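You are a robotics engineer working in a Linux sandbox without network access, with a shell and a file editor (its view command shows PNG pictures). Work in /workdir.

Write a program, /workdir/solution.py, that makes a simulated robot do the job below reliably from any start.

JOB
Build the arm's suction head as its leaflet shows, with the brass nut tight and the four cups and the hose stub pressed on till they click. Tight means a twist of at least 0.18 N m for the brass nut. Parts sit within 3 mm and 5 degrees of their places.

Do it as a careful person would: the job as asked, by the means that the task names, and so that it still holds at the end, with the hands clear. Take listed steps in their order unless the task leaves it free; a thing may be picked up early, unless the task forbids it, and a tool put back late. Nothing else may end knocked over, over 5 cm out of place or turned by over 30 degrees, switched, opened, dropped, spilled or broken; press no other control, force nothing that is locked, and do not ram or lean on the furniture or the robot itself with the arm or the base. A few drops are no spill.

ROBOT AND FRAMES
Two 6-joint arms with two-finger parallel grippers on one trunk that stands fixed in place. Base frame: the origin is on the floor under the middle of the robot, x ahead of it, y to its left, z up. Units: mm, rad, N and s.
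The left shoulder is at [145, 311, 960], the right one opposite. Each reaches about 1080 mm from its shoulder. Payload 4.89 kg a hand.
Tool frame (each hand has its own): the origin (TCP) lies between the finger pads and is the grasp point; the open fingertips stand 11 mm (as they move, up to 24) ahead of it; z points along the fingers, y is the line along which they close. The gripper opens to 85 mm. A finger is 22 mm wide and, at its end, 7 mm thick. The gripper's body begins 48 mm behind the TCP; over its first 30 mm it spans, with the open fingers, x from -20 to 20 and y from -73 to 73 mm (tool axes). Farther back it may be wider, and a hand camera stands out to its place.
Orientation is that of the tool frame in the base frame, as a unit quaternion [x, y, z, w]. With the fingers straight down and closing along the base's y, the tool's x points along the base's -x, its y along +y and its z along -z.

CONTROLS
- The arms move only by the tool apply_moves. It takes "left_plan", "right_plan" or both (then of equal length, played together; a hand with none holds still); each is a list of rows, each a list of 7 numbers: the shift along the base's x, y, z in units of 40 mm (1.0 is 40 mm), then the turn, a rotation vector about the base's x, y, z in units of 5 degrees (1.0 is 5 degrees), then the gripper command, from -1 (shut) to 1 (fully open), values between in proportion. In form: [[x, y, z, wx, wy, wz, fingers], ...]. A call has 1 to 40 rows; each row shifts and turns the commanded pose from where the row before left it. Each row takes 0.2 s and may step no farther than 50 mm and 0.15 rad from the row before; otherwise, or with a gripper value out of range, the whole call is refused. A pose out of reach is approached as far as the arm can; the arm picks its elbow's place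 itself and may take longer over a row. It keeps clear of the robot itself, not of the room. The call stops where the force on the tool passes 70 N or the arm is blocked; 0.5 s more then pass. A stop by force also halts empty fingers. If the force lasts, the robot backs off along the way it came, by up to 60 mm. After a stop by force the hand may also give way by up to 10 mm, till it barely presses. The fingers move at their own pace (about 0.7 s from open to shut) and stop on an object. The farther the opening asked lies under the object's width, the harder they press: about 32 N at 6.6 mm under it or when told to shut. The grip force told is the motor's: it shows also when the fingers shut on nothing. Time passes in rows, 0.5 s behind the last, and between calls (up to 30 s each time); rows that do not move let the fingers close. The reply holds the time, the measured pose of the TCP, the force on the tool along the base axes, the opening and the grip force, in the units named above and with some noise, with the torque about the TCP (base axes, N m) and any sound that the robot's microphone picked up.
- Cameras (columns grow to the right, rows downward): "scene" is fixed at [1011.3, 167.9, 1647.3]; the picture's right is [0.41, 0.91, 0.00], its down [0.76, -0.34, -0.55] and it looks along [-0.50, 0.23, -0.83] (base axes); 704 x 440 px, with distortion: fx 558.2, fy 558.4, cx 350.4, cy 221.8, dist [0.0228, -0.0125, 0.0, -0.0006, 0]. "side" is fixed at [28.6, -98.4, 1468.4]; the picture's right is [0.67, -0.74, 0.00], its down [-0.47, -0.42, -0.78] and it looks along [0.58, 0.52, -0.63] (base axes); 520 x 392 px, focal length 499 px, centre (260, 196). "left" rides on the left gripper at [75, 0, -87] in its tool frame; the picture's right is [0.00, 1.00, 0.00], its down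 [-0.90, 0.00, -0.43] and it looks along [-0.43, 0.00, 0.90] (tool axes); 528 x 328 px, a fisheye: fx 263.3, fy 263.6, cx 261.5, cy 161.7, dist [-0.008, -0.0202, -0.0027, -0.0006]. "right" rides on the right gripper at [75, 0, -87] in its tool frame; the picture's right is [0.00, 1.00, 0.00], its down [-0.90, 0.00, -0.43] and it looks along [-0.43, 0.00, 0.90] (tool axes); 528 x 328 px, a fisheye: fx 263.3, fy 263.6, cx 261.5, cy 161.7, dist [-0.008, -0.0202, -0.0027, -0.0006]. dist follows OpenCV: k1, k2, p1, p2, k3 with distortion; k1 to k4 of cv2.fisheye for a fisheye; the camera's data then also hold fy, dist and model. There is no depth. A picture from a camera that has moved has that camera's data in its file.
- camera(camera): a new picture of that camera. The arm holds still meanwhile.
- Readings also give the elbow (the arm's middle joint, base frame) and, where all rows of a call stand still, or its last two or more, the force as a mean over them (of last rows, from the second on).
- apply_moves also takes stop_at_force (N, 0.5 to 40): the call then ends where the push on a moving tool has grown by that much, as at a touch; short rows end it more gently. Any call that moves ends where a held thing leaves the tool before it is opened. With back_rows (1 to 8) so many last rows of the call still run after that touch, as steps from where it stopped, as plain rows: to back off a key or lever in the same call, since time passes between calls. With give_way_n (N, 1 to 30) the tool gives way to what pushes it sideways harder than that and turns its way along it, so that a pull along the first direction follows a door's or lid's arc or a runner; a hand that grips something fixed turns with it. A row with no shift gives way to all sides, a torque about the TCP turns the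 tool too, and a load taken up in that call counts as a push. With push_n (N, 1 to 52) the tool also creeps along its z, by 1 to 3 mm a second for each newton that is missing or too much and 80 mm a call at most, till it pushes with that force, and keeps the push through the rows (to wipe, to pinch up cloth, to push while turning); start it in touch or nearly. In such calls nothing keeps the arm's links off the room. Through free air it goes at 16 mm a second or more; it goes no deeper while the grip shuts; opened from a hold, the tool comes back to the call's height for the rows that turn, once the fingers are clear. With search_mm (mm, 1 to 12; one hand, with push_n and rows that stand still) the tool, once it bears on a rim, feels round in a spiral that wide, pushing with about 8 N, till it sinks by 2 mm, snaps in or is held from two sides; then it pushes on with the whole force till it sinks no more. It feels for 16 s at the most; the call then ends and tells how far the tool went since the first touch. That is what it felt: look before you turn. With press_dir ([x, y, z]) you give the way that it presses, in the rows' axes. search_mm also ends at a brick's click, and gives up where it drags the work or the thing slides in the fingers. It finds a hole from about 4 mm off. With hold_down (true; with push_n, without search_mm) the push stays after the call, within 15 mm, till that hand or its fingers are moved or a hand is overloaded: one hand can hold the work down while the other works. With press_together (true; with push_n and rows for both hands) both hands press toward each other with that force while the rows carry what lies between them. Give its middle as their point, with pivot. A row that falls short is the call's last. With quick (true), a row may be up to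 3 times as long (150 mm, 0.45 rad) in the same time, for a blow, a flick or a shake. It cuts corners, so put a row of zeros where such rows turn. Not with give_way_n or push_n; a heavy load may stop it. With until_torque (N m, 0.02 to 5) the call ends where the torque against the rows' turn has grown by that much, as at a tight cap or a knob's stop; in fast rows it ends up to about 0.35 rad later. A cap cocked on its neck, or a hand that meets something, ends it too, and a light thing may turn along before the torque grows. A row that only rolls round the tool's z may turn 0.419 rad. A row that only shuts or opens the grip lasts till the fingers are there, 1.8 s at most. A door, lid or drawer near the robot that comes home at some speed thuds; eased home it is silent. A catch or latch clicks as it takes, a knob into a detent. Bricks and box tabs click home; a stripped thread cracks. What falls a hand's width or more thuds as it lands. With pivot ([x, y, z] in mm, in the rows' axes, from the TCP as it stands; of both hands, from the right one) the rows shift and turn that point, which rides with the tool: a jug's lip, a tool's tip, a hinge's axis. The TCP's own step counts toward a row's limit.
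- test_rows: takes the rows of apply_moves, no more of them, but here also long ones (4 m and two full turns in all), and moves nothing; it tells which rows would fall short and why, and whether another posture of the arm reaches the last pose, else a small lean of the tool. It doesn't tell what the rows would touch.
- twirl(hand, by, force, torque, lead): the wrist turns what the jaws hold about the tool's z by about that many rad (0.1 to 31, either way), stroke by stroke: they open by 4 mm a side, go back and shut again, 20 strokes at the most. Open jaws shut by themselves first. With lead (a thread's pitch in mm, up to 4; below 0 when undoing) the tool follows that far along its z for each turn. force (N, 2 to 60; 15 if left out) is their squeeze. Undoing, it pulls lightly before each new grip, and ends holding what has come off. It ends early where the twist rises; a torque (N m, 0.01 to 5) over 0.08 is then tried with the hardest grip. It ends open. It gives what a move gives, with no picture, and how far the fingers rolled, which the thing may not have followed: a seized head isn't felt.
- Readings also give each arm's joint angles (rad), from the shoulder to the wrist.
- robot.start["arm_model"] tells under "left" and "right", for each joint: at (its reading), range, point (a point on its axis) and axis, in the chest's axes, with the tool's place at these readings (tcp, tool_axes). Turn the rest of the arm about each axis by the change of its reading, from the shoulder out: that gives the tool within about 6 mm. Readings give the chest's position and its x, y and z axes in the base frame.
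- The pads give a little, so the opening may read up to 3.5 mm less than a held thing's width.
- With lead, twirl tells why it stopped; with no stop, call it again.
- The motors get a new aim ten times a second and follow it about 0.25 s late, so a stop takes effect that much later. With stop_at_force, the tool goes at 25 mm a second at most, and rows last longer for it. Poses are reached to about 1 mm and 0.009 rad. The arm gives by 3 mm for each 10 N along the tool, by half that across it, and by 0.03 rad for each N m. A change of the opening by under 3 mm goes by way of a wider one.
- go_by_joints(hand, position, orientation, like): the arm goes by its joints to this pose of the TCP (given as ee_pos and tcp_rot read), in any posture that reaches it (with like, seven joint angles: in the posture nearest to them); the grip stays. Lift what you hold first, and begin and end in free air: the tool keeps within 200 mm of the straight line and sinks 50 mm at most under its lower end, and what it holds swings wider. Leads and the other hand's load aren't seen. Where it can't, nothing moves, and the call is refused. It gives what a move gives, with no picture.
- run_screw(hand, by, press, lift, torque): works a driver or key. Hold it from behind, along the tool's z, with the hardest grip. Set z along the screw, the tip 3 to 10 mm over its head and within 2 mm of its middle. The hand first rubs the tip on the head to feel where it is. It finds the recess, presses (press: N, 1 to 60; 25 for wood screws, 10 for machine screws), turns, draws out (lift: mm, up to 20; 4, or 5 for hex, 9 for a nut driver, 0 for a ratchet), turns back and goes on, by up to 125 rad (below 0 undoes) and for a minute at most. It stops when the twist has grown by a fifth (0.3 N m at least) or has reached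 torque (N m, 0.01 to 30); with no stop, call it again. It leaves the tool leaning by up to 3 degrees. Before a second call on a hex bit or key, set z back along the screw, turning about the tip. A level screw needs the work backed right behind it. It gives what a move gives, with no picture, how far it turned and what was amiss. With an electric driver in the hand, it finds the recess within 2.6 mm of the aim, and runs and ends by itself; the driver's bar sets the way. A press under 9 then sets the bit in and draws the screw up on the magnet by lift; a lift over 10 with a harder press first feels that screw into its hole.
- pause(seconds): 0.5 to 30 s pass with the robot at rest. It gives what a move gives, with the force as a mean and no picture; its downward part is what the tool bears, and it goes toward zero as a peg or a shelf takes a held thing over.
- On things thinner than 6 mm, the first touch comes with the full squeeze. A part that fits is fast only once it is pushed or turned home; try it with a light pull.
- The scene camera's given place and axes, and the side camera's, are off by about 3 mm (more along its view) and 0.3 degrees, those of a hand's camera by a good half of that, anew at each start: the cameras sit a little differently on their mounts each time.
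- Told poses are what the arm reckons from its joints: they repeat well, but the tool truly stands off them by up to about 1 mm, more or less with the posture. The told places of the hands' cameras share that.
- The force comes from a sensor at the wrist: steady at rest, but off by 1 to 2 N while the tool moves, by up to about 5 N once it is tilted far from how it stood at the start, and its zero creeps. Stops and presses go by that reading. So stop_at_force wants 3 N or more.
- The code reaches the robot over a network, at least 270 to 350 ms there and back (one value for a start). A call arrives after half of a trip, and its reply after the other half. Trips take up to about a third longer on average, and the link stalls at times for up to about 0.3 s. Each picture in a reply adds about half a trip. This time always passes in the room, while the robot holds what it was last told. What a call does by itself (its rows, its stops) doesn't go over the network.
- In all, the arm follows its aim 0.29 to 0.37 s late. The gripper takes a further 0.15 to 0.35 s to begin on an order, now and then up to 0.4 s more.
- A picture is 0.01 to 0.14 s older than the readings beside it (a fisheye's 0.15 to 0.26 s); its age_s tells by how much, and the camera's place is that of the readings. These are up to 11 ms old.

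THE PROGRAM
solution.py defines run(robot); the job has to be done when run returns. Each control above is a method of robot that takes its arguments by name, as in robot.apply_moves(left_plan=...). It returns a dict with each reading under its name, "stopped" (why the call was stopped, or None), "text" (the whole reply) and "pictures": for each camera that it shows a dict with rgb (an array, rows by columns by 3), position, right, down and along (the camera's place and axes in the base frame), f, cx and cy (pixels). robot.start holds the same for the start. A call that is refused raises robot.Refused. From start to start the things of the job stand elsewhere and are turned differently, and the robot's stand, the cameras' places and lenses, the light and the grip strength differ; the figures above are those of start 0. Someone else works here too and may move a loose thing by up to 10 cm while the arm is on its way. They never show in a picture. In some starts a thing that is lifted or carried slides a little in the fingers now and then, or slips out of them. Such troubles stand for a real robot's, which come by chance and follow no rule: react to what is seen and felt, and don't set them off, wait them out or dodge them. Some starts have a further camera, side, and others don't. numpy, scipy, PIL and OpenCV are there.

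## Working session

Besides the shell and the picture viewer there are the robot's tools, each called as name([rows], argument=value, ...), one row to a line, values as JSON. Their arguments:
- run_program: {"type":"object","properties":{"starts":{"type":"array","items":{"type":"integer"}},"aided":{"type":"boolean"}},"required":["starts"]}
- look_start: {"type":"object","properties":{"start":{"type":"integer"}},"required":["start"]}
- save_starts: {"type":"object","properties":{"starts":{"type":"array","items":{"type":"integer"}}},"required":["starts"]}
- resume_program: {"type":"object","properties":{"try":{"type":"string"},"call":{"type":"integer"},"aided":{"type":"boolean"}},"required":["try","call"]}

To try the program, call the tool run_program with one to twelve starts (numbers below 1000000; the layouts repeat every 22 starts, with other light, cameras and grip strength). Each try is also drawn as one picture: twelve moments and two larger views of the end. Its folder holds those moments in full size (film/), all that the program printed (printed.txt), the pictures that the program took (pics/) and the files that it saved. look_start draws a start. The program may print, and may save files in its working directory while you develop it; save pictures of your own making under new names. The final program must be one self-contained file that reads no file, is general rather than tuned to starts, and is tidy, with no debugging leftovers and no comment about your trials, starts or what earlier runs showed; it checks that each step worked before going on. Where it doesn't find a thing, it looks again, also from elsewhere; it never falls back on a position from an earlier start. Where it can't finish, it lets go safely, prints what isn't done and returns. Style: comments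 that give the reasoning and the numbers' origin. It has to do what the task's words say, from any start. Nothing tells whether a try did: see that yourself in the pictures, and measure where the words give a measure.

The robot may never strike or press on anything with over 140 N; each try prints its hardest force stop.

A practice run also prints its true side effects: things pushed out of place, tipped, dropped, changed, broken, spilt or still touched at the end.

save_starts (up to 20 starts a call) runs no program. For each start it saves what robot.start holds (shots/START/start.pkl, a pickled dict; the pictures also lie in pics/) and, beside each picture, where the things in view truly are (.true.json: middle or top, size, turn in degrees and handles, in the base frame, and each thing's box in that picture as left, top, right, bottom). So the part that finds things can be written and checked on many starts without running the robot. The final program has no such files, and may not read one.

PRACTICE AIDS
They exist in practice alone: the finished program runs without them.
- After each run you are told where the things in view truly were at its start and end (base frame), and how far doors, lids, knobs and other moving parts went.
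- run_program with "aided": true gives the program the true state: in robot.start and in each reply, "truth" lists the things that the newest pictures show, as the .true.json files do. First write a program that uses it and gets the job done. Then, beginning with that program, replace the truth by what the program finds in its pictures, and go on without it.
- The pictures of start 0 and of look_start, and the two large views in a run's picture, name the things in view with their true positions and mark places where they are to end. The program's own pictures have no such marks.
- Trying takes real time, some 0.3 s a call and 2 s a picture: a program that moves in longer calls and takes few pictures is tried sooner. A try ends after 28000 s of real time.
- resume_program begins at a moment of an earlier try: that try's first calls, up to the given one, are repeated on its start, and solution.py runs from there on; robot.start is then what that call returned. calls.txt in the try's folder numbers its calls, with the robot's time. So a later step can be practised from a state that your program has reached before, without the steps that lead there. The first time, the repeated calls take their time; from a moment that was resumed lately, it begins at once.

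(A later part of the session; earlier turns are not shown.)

View /workdir/dev/a.png

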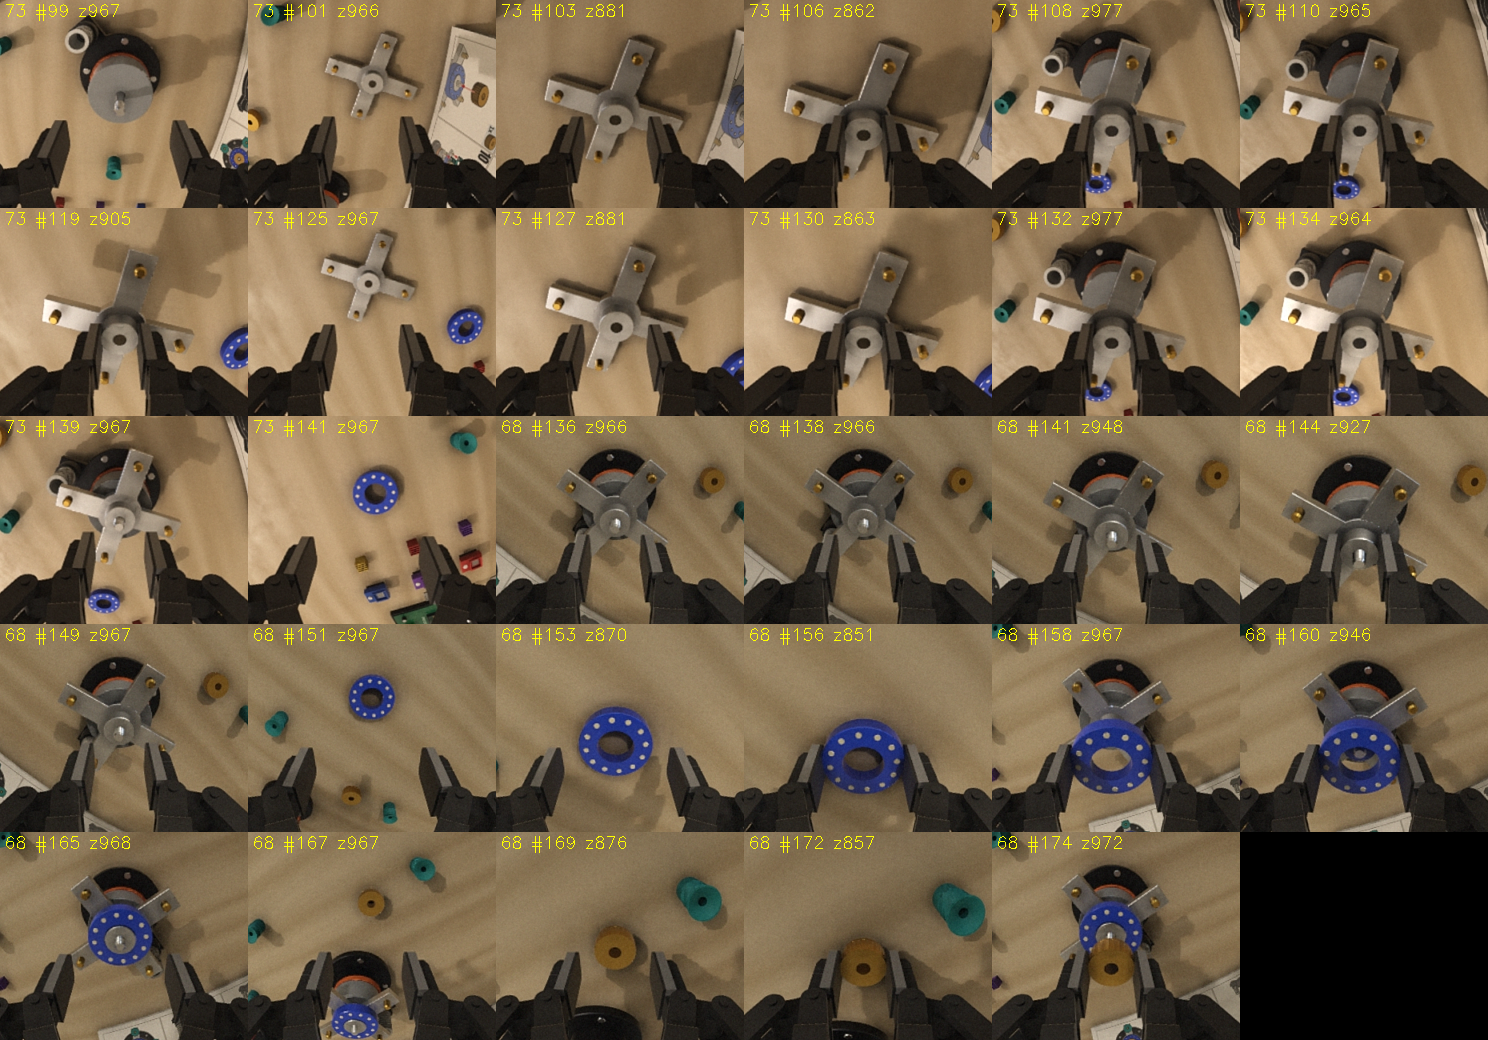

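run_program(starts=[75,76,77,78,79,80,81,82,83,84])

```text
start 75: the program ran to its end; ended at 657 s after 313 calls; force stops 0; side effects: none; picture: runs/066_start75/film.png
truly, at the start (base frame, mm): head body middle [791.0, -78.0, 787.0], turned 153.0 degrees; impeller middle [763.0, -223.0, 754.0], turned 97.0 degrees; pleated filter middle [606.0, -72.0, 752.0], turned 138.0 degrees; seal ring middle [470.0, 50.0, 744.0], turned 136.0 degrees; filter cover middle [723.0, 56.0, 754.0], turned -102.0 degrees; nozzle cross middle [618.0, 235.0, 750.0], turned -178.0 degrees; light ring middle [699.0, -280.0, 745.0], turned -25.0 degrees; brass nut middle [828.0, 57.0, 747.0], turned 127.0 degrees; suction cup middle [647.0, -175.0, 754.0], turned -138.0 degrees; suction cup middle [565.0, -27.0, 754.0], turned -165.0 degrees; suction cup middle [508.0, -87.0, 754.0], turned -178.0 degrees; suction cup middle [618.0, 44.0, 754.0], turned -44.0 degrees; hose stub middle [951.0, -53.0, 764.0], turned 112.0 degrees; yellow heat sink middle [856.0, -293.0, 748.0], turned -45.0 degrees; blue driver module middle [897.0, -334.0, 751.0], turned -45.0 degrees; red heat sink middle [906.0, -242.0, 748.0], turned -45.0 degrees
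truly, at the end (base frame, mm): head body middle [795.0, -76.0, 787.0], turned 138.0 degrees; impeller middle [805.0, -85.0, 764.0], turned 93.0 degrees; pleated filter middle [806.0, -85.0, 790.0], turned 118.0 degrees; seal ring middle [806.0, -85.0, 774.0], turned -168.0 degrees; filter cover middle [805.0, -86.0, 792.0], turned -137.0 degrees; nozzle cross middle [805.0, -85.0, 816.0], turned 138.0 degrees; light ring middle [805.0, -86.0, 820.0], turned -12.0 degrees; brass nut middle [805.0, -85.0, 833.0], turned 167.0 degrees; suction cup middle [837.0, -114.0, 828.0], turned 135.0 degrees; suction cup middle [834.0, -53.0, 828.0], turned -80.0 degrees; suction cup middle [776.0, -117.0, 828.0], turned -79.0 degrees; suction cup middle [773.0, -56.0, 828.0], turned -130.0 degrees; hose stub middle [762.0, -46.0, 774.0], turned 167.0 degrees
The suction head is built.

start 76: the program ran to its end; ended at 593 s after 309 calls; force stops 0; side effects: none; picture: runs/066_start76/film.png
truly, at the start (base frame, mm): head body middle [606.0, 471.0, 787.0], turned 87.0 degrees; impeller middle [479.0, 602.0, 754.0], turned -57.0 degrees; pleated filter middle [831.0, 601.0, 752.0], turned 130.0 degrees; seal ring middle [370.0, 399.0, 744.0], turned -7.0 degrees; filter cover middle [744.0, 367.0, 754.0], turned -126.0 degrees; nozzle cross middle [474.0, 460.0, 750.0], turned 94.0 degrees; light ring middle [750.0, 597.0, 745.0], turned -125.0 degrees; brass nut middle [858.0, 665.0, 747.0], turned -8.0 degrees; suction cup middle [546.0, 361.0, 754.0], turned -148.0 degrees; suction cup middle [774.0, 478.0, 754.0], turned 173.0 degrees; suction cup middle [421.0, 330.0, 754.0], turned -110.0 degrees; suction cup middle [579.0, 616.0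, 754.0], turned 128.0 degrees; hose stub middle [818.0, 387.0, 764.0], turned 86.0 degrees; suction head leaflet middle [615.0, 792.0, 873.0], turned 0.0 degrees
truly, at the end (base frame, mm): head body middle [598.0, 446.0, 787.0], turned -116.0 degrees; impeller middle [604.0, 458.0, 764.0], turned 120.0 degrees; pleated filter middle [604.0, 458.0, 790.0], turned -75.0 degrees; seal ring middle [604.0, 458.0, 774.0], turned 153.0 degrees; filter cover middle [605.0, 458.0, 792.0], turned 48.0 degrees; nozzle cross middle [604.0, 458.0, 816.0], turned -116.0 degrees; light ring middle [604.0, 458.0, 819.0], turned 34.0 degrees; brass nut middle [604.0, 458.0, 833.0], turned 167.0 degrees; suction cup middle [623.0, 497.0, 828.0], turned -84.0 degrees; suction cup middle [585.0, 420.0, 828.0], turned -101.0 degrees; suction cup middle [642.0, 439.0, 828.0], turned 171.0 degrees; suction cup middle [565.0, 477.0, 828.0], turned 43.0 degrees; hose stub middle [579.0, 406.0, 774.0], turned -67.0 degrees
The suction head is built.

start 77: the program ran to its end; ended at 686 s after 329 calls; force stops 0; side effects: none; picture: runs/066_start77/film.png
truly, at the start (base frame, mm): head body middle [713.0, -310.0, 787.0], turned -112.0 degrees; impeller middle [818.0, -187.0, 754.0], turned -149.0 degrees; pleated filter middle [931.0, -44.0, 752.0], turned 141.0 degrees; seal ring middle [459.0, 51.0, 744.0], turned -23.0 degrees; filter cover middle [771.0, -23.0, 754.0], turned 1.0 degrees; nozzle cross middle [635.0, 129.0, 750.0], turned -45.0 degrees; light ring middle [765.0, 138.0, 745.0], turned 136.0 degrees; brass nut middle [617.0, -195.0, 747.0], turned -59.0 degrees; suction cup middle [557.0, 45.0, 754.0], turned 98.0 degrees; suction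 cup middle [869.0, -130.0, 754.0], turned 42.0 degrees; suction cup middle [687.0, 14.0, 754.0], turned -87.0 degrees; suction cup middle [929.0, -118.0, 754.0], turned -134.0 degrees; hose stub middle [838.0, 77.0, 764.0], turned 60.0 degrees; yellow heat sink middle [856.0, -293.0, 748.0], turned -45.0 degrees; blue driver module middle [897.0, -334.0, 751.0], turned -45.0 degrees; red heat sink middle [906.0, -242.0, 748.0], turned -45.0 degrees
truly, at the end (base frame, mm): head body middle [707.0, -289.0, 787.0], turned 138.0 degrees; impeller middle [717.0, -298.0, 764.0], turned 147.0 degrees; pleated filter middle [717.0, -298.0, 790.0], turned 99.0 degrees; seal ring middle [717.0, -299.0, 774.0], turned -123.0 degrees; filter cover middle [717.0, -298.0, 792.0], turned -125.0 degrees; nozzle cross middle [717.0, -298.0, 816.0], turned -131.0 degrees; light ring middle [717.0, -298.0, 819.0], turned 50.0 degrees; brass nut middle [717.0, -298.0, 833.0], turned -148.0 degrees; suction cup middle [749.0, -327.0, 828.0], turned 101.0 degrees; suction cup middle [685.0, -270.0, 828.0], turned -45.0 degrees; suction cup middle [746.0, -266.0, 828.0], turned 0.0 degrees; suction cup middle [689.0, -330.0, 828.0], turned 3.0 degrees; hose stub middle [674.0, -260.0, 774.0], turned -55.0 degrees
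The suction head is built.

start 78: the program ran to its end; ended at 693 s after 346 calls; force stops 0; side effects: none; picture: runs/066_start78/film.png
truly, at the start (base frame, mm): head body middle [677.0, 556.0, 787.0], turned -96.0 degrees; impeller middle [482.0, 446.0, 754.0], turned 62.0 degrees; pleated filter middle [478.0, 574.0, 752.0], turned -113.0 degrees; seal ring middle [368.0, 427.0, 744.0], turned -128.0 degrees; filter cover middle [568.0, 407.0, 754.0], turned -179.0 degrees; nozzle cross middle [374.0, 614.0, 750.0], turned -101.0 degrees; light ring middle [793.0, 602.0, 745.0], turned 113.0 degrees; brass nut middle [718.0, 395.0, 747.0], turned -60.0 degrees; suction cup middle [770.0, 358.0, 754.0], turned 134.0 degrees; suction cup middle [616.0, 288.0, 754.0], turned -48.0 degrees; suction cup middle [631.0, 431.0, 754.0], turned -115.0 degrees; suction cup middle [542.0, 616.0, 754.0], turned -21.0 degrees; hose stub middle [782.0, 520.0, 764.0], turned 68.0 degrees; suction head leaflet middle [712.0, 779.0, 873.0], turned 1.0 degrees
truly, at the end (base frame, mm): head body middle [568.0, 510.0, 787.0], turned -96.0 degrees; impeller middle [569.0, 524.0, 764.0], turned 18.0 degrees; pleated filter middle [569.0, 523.0, 790.0], turned -157.0 degrees; seal ring middle [569.0, 523.0, 774.0], turned -173.0 degrees; filter cover middle [569.0, 524.0, 792.0], turned 135.0 degrees; nozzle cross middle [569.0, 524.0, 816.0], turned 173.0 degrees; light ring middle [569.0, 524.0, 819.0], turned 54.0 degrees; brass nut middle [569.0, 524.0, 833.0], turned -98.0 degrees; suction cup middle [612.0, 518.0, 828.0], turned 51.0 degrees; suction cup middle [563.0, 481.0, 828.0], turned 42.0 degrees; suction cup middle [526.0, 529.0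, 828.0], turned -100.0 degrees; suction cup middle [574.0, 566.0, 828.0], turned -73.0 degrees; hose stub middle [563.0, 466.0, 774.0], turned 25.0 degrees
The suction head is built.

start 79: the program ran to its end; ended at 773 s after 388 calls; force stops 0; side effects: none; picture: runs/066_start79/film.png
truly, at the start (base frame, mm): head body middle [751.0, -62.0, 787.0], turned -30.0 degrees; impeller middle [683.0, 35.0, 754.0], turned -61.0 degrees; pleated filter middle [632.0, -117.0, 752.0], turned 38.0 degrees; seal ring middle [573.0, 178.0, 744.0], turned 125.0 degrees; filter cover middle [793.0, 155.0, 754.0], turned -73.0 degrees; nozzle cross middle [683.0, 243.0, 750.0], turned -71.0 degrees; light ring middle [881.0, 40.0, 745.0], turned 70.0 degrees; brass nut middle [787.0, -177.0, 747.0], turned 143.0 degrees; suction cup middle [846.0, -23.0, 754.0], turned -82.0 degrees; suction cup middle [666.0, -201.0, 754.0], turned 58.0 degrees; suction cup middle [946.0, 69.0, 754.0], turned 162.0 degrees; suction cup middle [938.0, -105.0, 754.0], turned -21.0 degrees; hose stub middle [747.0, -263.0, 764.0], turned 67.0 degrees; yellow heat sink middle [891.0, -258.0, 748.0], turned -45.0 degrees
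truly, at the end (base frame, mm): head body middle [727.0, -61.0, 787.0], turned -164.0 degrees; impeller middle [740.0, -56.0, 764.0], turned 174.0 degrees; pleated filter middle [739.0, -57.0, 790.0], turned -96.0 degrees; seal ring middle [740.0, -57.0, 774.0], turned -34.0 degrees; filter cover middle [739.0, -57.0, 792.0], turned -174.0 degrees; nozzle cross middle [740.0, -57.0, 816.0], turned -164.0 degrees; light ring middle [739.0, -56.0, 819.0], turned 76.0 degrees; brass nut middle [740.0, -57.0, 833.0], turned 24.0 degrees; suction cup middle [698.0, -68.0, 828.0], turned -120.0 degrees; suction cup middle [728.0, -15.0, 828.0], turned 155.0 degrees; suction cup middle [781.0, -45.0, 828.0], turned -122.0 degrees; suction cup middle [751.0, -98.0, 828.0], turned 7.0 degrees; hose stub middle [684.0, -73.0, 774.0], turned -38.0 degrees
The suction head is built.

start 80: the program ran to its end; ended at 765 s after 358 calls; force stops 0; side effects: none; picture: runs/066_start80/film.png
truly, at the start (base frame, mm): head body middle [788.0, -45.0, 787.0], turned 21.0 degrees; impeller middle [591.0, -56.0, 754.0], turned -18.0 degrees; pleated filter middle [708.0, -136.0, 752.0], turned 64.0 degrees; seal ring middle [849.0, 88.0, 744.0], turned 12.0 degrees; filter cover middle [724.0, 79.0, 754.0], turned -107.0 degrees; nozzle cross middle [657.0, 201.0, 750.0], turned -167.0 degrees; light ring middle [878.0, -139.0, 745.0], turned 53.0 degrees; brass nut middle [949.0, -7.0, 747.0], turned 89.0 degrees; suction cup middle [800.0, 154.0, 754.0], turned -150.0 degrees; suction cup middle [654.0, -192.0, 754.0], turned -20.0 degrees; suction cup middle [899.0, -74.0, 754.0], turned -65.0 degrees; suction cup middle [661.0, -76.0, 754.0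], turned -85.0 degrees; hose stub middle [1015.0, -36.0, 764.0], turned -53.0 degrees
truly, at the end (base frame, mm): head body middle [759.0, -51.0, 787.0], turned 168.0 degrees; impeller middle [772.0, -53.0, 764.0], turned 155.0 degrees; pleated filter middle [772.0, -53.0, 790.0], turned -151.0 degrees; seal ring middle [772.0, -54.0, 774.0], turned 140.0 degrees; filter cover middle [772.0, -53.0, 792.0], turned 35.0 degrees; nozzle cross middle [772.0, -53.0, 816.0], turned -11.0 degrees; light ring middle [772.0, -53.0, 819.0], turned 169.0 degrees; brass nut middle [772.0, -54.0, 833.0], turned -51.0 degrees; suction cup middle [814.0, -62.0, 828.0], turned 19.0 degrees; suction cup middle [780.0, -11.0, 828.0], turned 96.0 degrees; suction cup middle [763.0, -95.0, 828.0], turned -113.0 degrees; suction cup middle [729.0, -45.0, 828.0], turned -142.0 degrees; hose stub middle [715.0, -41.0, 774.0], turned -140.0 degrees
Trying again: the seal ring has slid in the fingers.
The suction head is built.

start 81: the program ran to its end; ended at 979 s after 401 calls; force stops 0; side effects: none; picture: runs/066_start81/film.png
truly, at the start (base frame, mm): head body middle [865.0, -38.0, 787.0], turned -44.0 degrees; impeller middle [1019.0, -63.0, 754.0], turned -152.0 degrees; pleated filter middle [854.0, -248.0, 752.0], turned 164.0 degrees; seal ring middle [584.0, 122.0, 744.0], turned -23.0 degrees; filter cover middle [637.0, -3.0, 754.0], turned 3.0 degrees; nozzle cross middle [783.0, 172.0, 750.0], turned 172.0 degrees; light ring middle [992.0, 41.0, 745.0], turned -46.0 degrees; brass nut middle [763.0, 12.0, 747.0], turned 162.0 degrees; suction cup middle [861.0, 73.0, 754.0], turned -12.0 degrees; suction cup middle [722.0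, -107.0, 754.0], turned 13.0 degrees; suction cup middle [622.0, 231.0, 754.0], turned -1.0 degrees; suction cup middle [812.0, 48.0, 754.0], turned -61.0 degrees; hose stub middle [847.0, -137.0, 764.0], turned 76.0 degrees; suction head leaflet middle [1021.0, 239.0, 873.0], turned -46.0 degrees
truly, at the end (base frame, mm): head body middle [694.0, 60.0, 787.0], turned -136.0 degrees; impeller middle [704.0, 70.0, 764.0], turned -97.0 degrees; pleated filter middle [704.0, 70.0, 790.0], turned 119.0 degrees; seal ring middle [704.0, 70.0, 774.0], turned -72.0 degrees; filter cover middle [704.0, 69.0, 792.0], turned -83.0 degrees; nozzle cross middle [704.0, 70.0, 816.0], turned 134.0 degrees; light ring middle [704.0, 70.0, 820.0], turned 14.0 degrees; brass nut middle [704.0, 69.0, 833.0], turned 51.0 degrees; suction cup middle [673.0, 40.0, 828.0], turned 77.0 degrees; suction cup middle [675.0, 101.0, 828.0], turned 71.0 degrees; suction cup middle [734.0, 39.0, 828.0], turned -47.0 degrees; suction cup middle [735.0, 99.0, 828.0], turned -40.0 degrees; hose stub middle [662.0, 30.0, 774.0], turned -22.0 degrees
Trying again: the pleated filter is no longer where it was seen.
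The suction head is built.

start 82: the program ran to its end; ended at 646 s after 335 calls; force stops 0; side effects: none; picture: runs/066_start82/film.png
truly, at the start (base frame, mm): head body middle [771.0, -59.0, 787.0], turned -44.0 degrees; impeller middle [523.0, -53.0, 754.0], turned -143.0 degrees; pleated filter middle [836.0, 0.0, 752.0], turned 54.0 degrees; seal ring middle [600.0, 233.0, 744.0], turned -160.0 degrees; filter cover middle [599.0, -156.0, 754.0], turned -96.0 degrees; nozzle cross middle [660.0, 43.0, 750.0], turned -169.0 degrees; light ring middle [713.0, -223.0, 745.0], turned -6.0 degrees; brass nut middle [824.0, 108.0, 747.0], turned -174.0 degrees; suction cup middle [896.0, -59.0, 754.0], turned -19.0 degrees; suction cup middle [770.0, -174.0, 754.0], turned -91.0 degrees; suction cup middle [487.0, 21.0, 754.0], turned 24.0 degrees; suction cup middle [902.0, -174.0, 754.0], turned -55.0 degrees; hose stub middle [970.0, -63.0, 764.0], turned 177.0 degrees; suction head leaflet middle [924.0, 197.0, 873.0], turned -45.0 degrees; yellow heat sink middle [856.0, -293.0, 748.0], turned -45.0 degrees; blue driver module middle [897.0, -334.0, 751.0], turned -45.0 degrees
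truly, at the end (base frame, mm): head body middle [751.0, -57.0, 787.0], turned -163.0 degrees; impeller middle [764.0, -52.0, 764.0], turned 107.0 degrees; pleated filter middle [764.0, -53.0, 790.0], turned -71.0 degrees; seal ring middle [764.0, -53.0, 774.0], turned 69.0 degrees; filter cover middle [764.0, -53.0, 792.0], turned 159.0 degrees; nozzle cross middle [764.0, -53.0, 816.0], turned 17.0 degrees; light ring middle [764.0, -53.0, 819.0], turned -133.0 degrees; brass nut middle [764.0, -53.0, 833.0], turned 135.0 degrees; suction cup middle [777.0, -94.0, 828.0], turned -20.0 degrees; suction cup middle [751.0, -12.0, 828.0], turned -13.0 degrees; suction cup middle [805.0, -40.0, 828.0], turned 72.0 degrees; suction cup middle [723.0, -66.0, 828.0], turned -119.0 degrees; hose stub middle [709.0, -70.0, 774.0], turned 127.0 degrees
Trying again: the seal ring is no longer where it was seen.
Trying again: the light ring does not sit right.
The suction head is built.

start 83: the program ran to its end; ended at 639 s after 325 calls; force stops 0; side effects: none; picture: runs/066_start83/film.png
truly, at the start (base frame, mm): head body middle [791.0, -64.0, 787.0], turned -41.0 degrees; impeller middle [451.0, 31.0, 754.0], turned -114.0 degrees; pleated filter middle [867.0, -143.0, 752.0], turned -5.0 degrees; seal ring middle [619.0, 23.0, 744.0], turned 29.0 degrees; filter cover middle [936.0, -38.0, 754.0], turned -161.0 degrees; nozzle cross middle [590.0, 174.0, 750.0], turned 169.0 degrees; light ring middle [674.0, -156.0, 745.0], turned 155.0 degrees; brass nut middle [953.0, -151.0, 747.0], turned -5.0 degrees; suction cup middle [737.0, -191.0, 754.0], turned -33.0 degrees; suction cup middle [851.0, -287.0, 754.0], turned -12.0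 degrees; suction cup middle [739.0, 62.0, 754.0], turned 147.0 degrees; suction cup middle [601.0, -91.0, 754.0], turned -39.0 degrees; hose stub middle [757.0, -290.0, 764.0], turned 111.0 degrees
truly, at the end (base frame, mm): head body middle [768.0, -55.0, 787.0], turned 169.0 degrees; impeller middle [781.0, -57.0, 764.0], turned 100.0 degrees; pleated filter middle [782.0, -58.0, 790.0], turned -151.0 degrees; seal ring middle [781.0, -58.0, 774.0], turned -125.0 degrees; filter cover middle [782.0, -58.0, 792.0], turned 141.0 degrees; nozzle cross middle [781.0, -58.0, 816.0], turned -10.0 degrees; light ring middle [781.0, -58.0, 819.0], turned -11.0 degrees; brass nut middle [781.0, -58.0, 833.0], turned -94.0 degrees; suction cup middle [773.0, -100.0, 828.0], turned -119.0 degrees; suction cup middle [823.0, -65.0, 828.0], turned 53.0 degrees; suction cup middle [789.0, -15.0, 828.0], turned -126.0 degrees; suction cup middle [739.0, -50.0, 828.0], turned 4.0 degrees; hose stub middle [725.0, -46.0, 774.0], turned -19.0 degrees
The suction head is built.

start 84: the program ran to its end; ended at 825 s after 404 calls; force stops 0; side effects: none; picture: runs/066_start84/film.png
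truly, at the start (base frame, mm): head body middle [735.0, -51.0, 787.0], turned -56.0 degrees; impeller middle [596.0, -75.0, 754.0], turned 104.0 degrees; pleated filter middle [877.0, -45.0, 752.0], turned 20.0 degrees; seal ring middle [528.0, 114.0, 744.0], turned 148.0 degrees; filter cover middle [782.0, 142.0, 754.0], turned 148.0 degrees; nozzle cross middle [715.0, 307.0, 750.0], turned -45.0 degrees; light ring middle [881.0, 72.0, 745.0], turned -29.0 degrees; brass nut middle [919.0, -124.0, 747.0], turned -65.0 degrees; suction cup middle [878.0, 179.0, 754.0], turned 70.0 degrees; suction cup middle [754.0, -197.0, 754.0], turned 59.0 degrees; suction cup middle [707.0, 194.0, 754.0], turned 96.0 degrees; suction cup middle [829.0, -98.0, 754.0], turned -68.0 degrees; hose stub middle [954.0, 52.0, 764.0], turned -56.0 degrees
truly, at the end (base frame, mm): head body middle [714.0, -48.0, 787.0], turned -161.0 degrees; impeller middle [727.0, -43.0, 764.0], turned 10.0 degrees; pleated filter middle [727.0, -43.0, 790.0], turned -163.0 degrees; seal ring middle [727.0, -43.0, 774.0], turned 134.0 degrees; filter cover middle [727.0, -43.0, 792.0], turned -9.0 degrees; nozzle cross middle [727.0, -43.0, 816.0], turned -160.0 degrees; light ring middle [728.0, -43.0, 819.0], turned -130.0 degrees; brass nut middle [727.0, -43.0, 833.0], turned -118.0 degrees; suction cup middle [742.0, -84.0, 828.0], turned -6.0 degrees; suction cup middle [713.0, -3.0, 828.0], turned -80.0 degrees; suction cup middle [687.0, -58.0, 828.0], turned -123.0 degrees; suction cup middle [768.0, -29.0, 828.0], turned 124.0 degrees; hose stub middle [672.0, -62.0, 774.0], turned -89.0 degrees
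Trying again: the filter cover has slid in the fingers.
Trying again: the nozzle cross has slid in the fingers.
The suction head is built.
```

```bash
cd /workdir; cmp solution.py runs/066_start84/solution.py && cmp solution.py runs/065_start63/solution.py && echo same; grep -nE "^(import|from) |open\(|truth|note\(|start [0-9]|trial|debug" solution.py; cat runs/06[56]_start*/printed.txt | sed -E 's/the (seal ring|suction cup|nozzle cross|hose stub|pleated filter|light ring|filter cover)/X/; s/[0-9]+/N/g' | cut -c1-90 | sort | uniq -c; grep -l "Trying" runs/06[56]_start*/printed.txt | wc -l
```

```text
same
15:from contextlib import suppress
16:from itertools import chain, count, product
18:import cv2
19:import numpy as np
20:from scipy.spatial.transform import Rotation
     22 The suction head is built.
      2 Trying again: X does not sit right.
      6 Trying again: X has slid in the fingers.
      7 Trying again: X is no longer where it was seen.
      2 Trying again: X sticks N mm above its seat.
      1 Trying again: the right arm was stopped in row N (right hand): the held thing left the too
11
```

View /workdir/runs/066_start84/film.png

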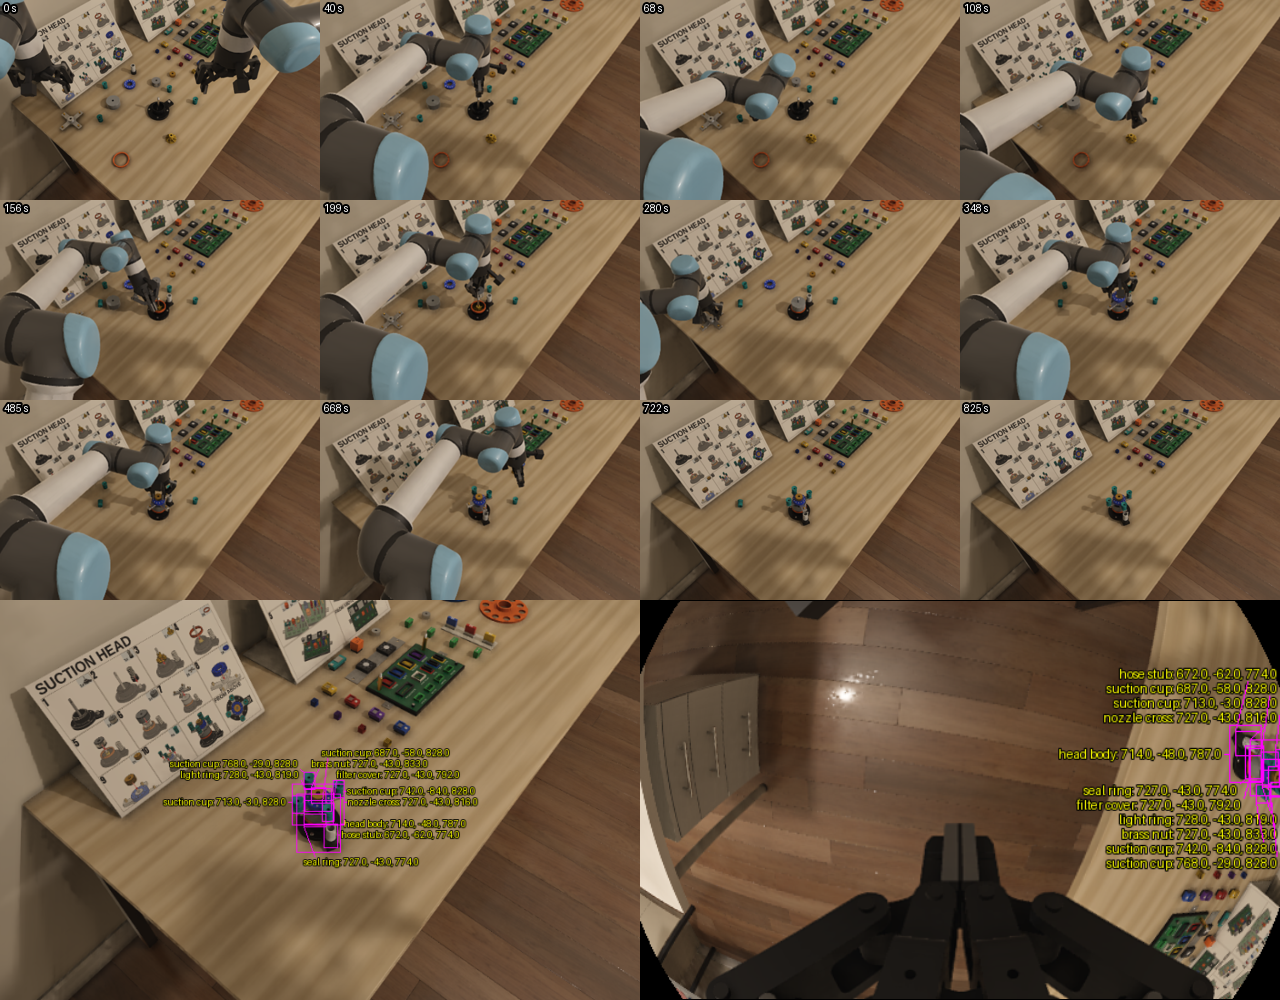

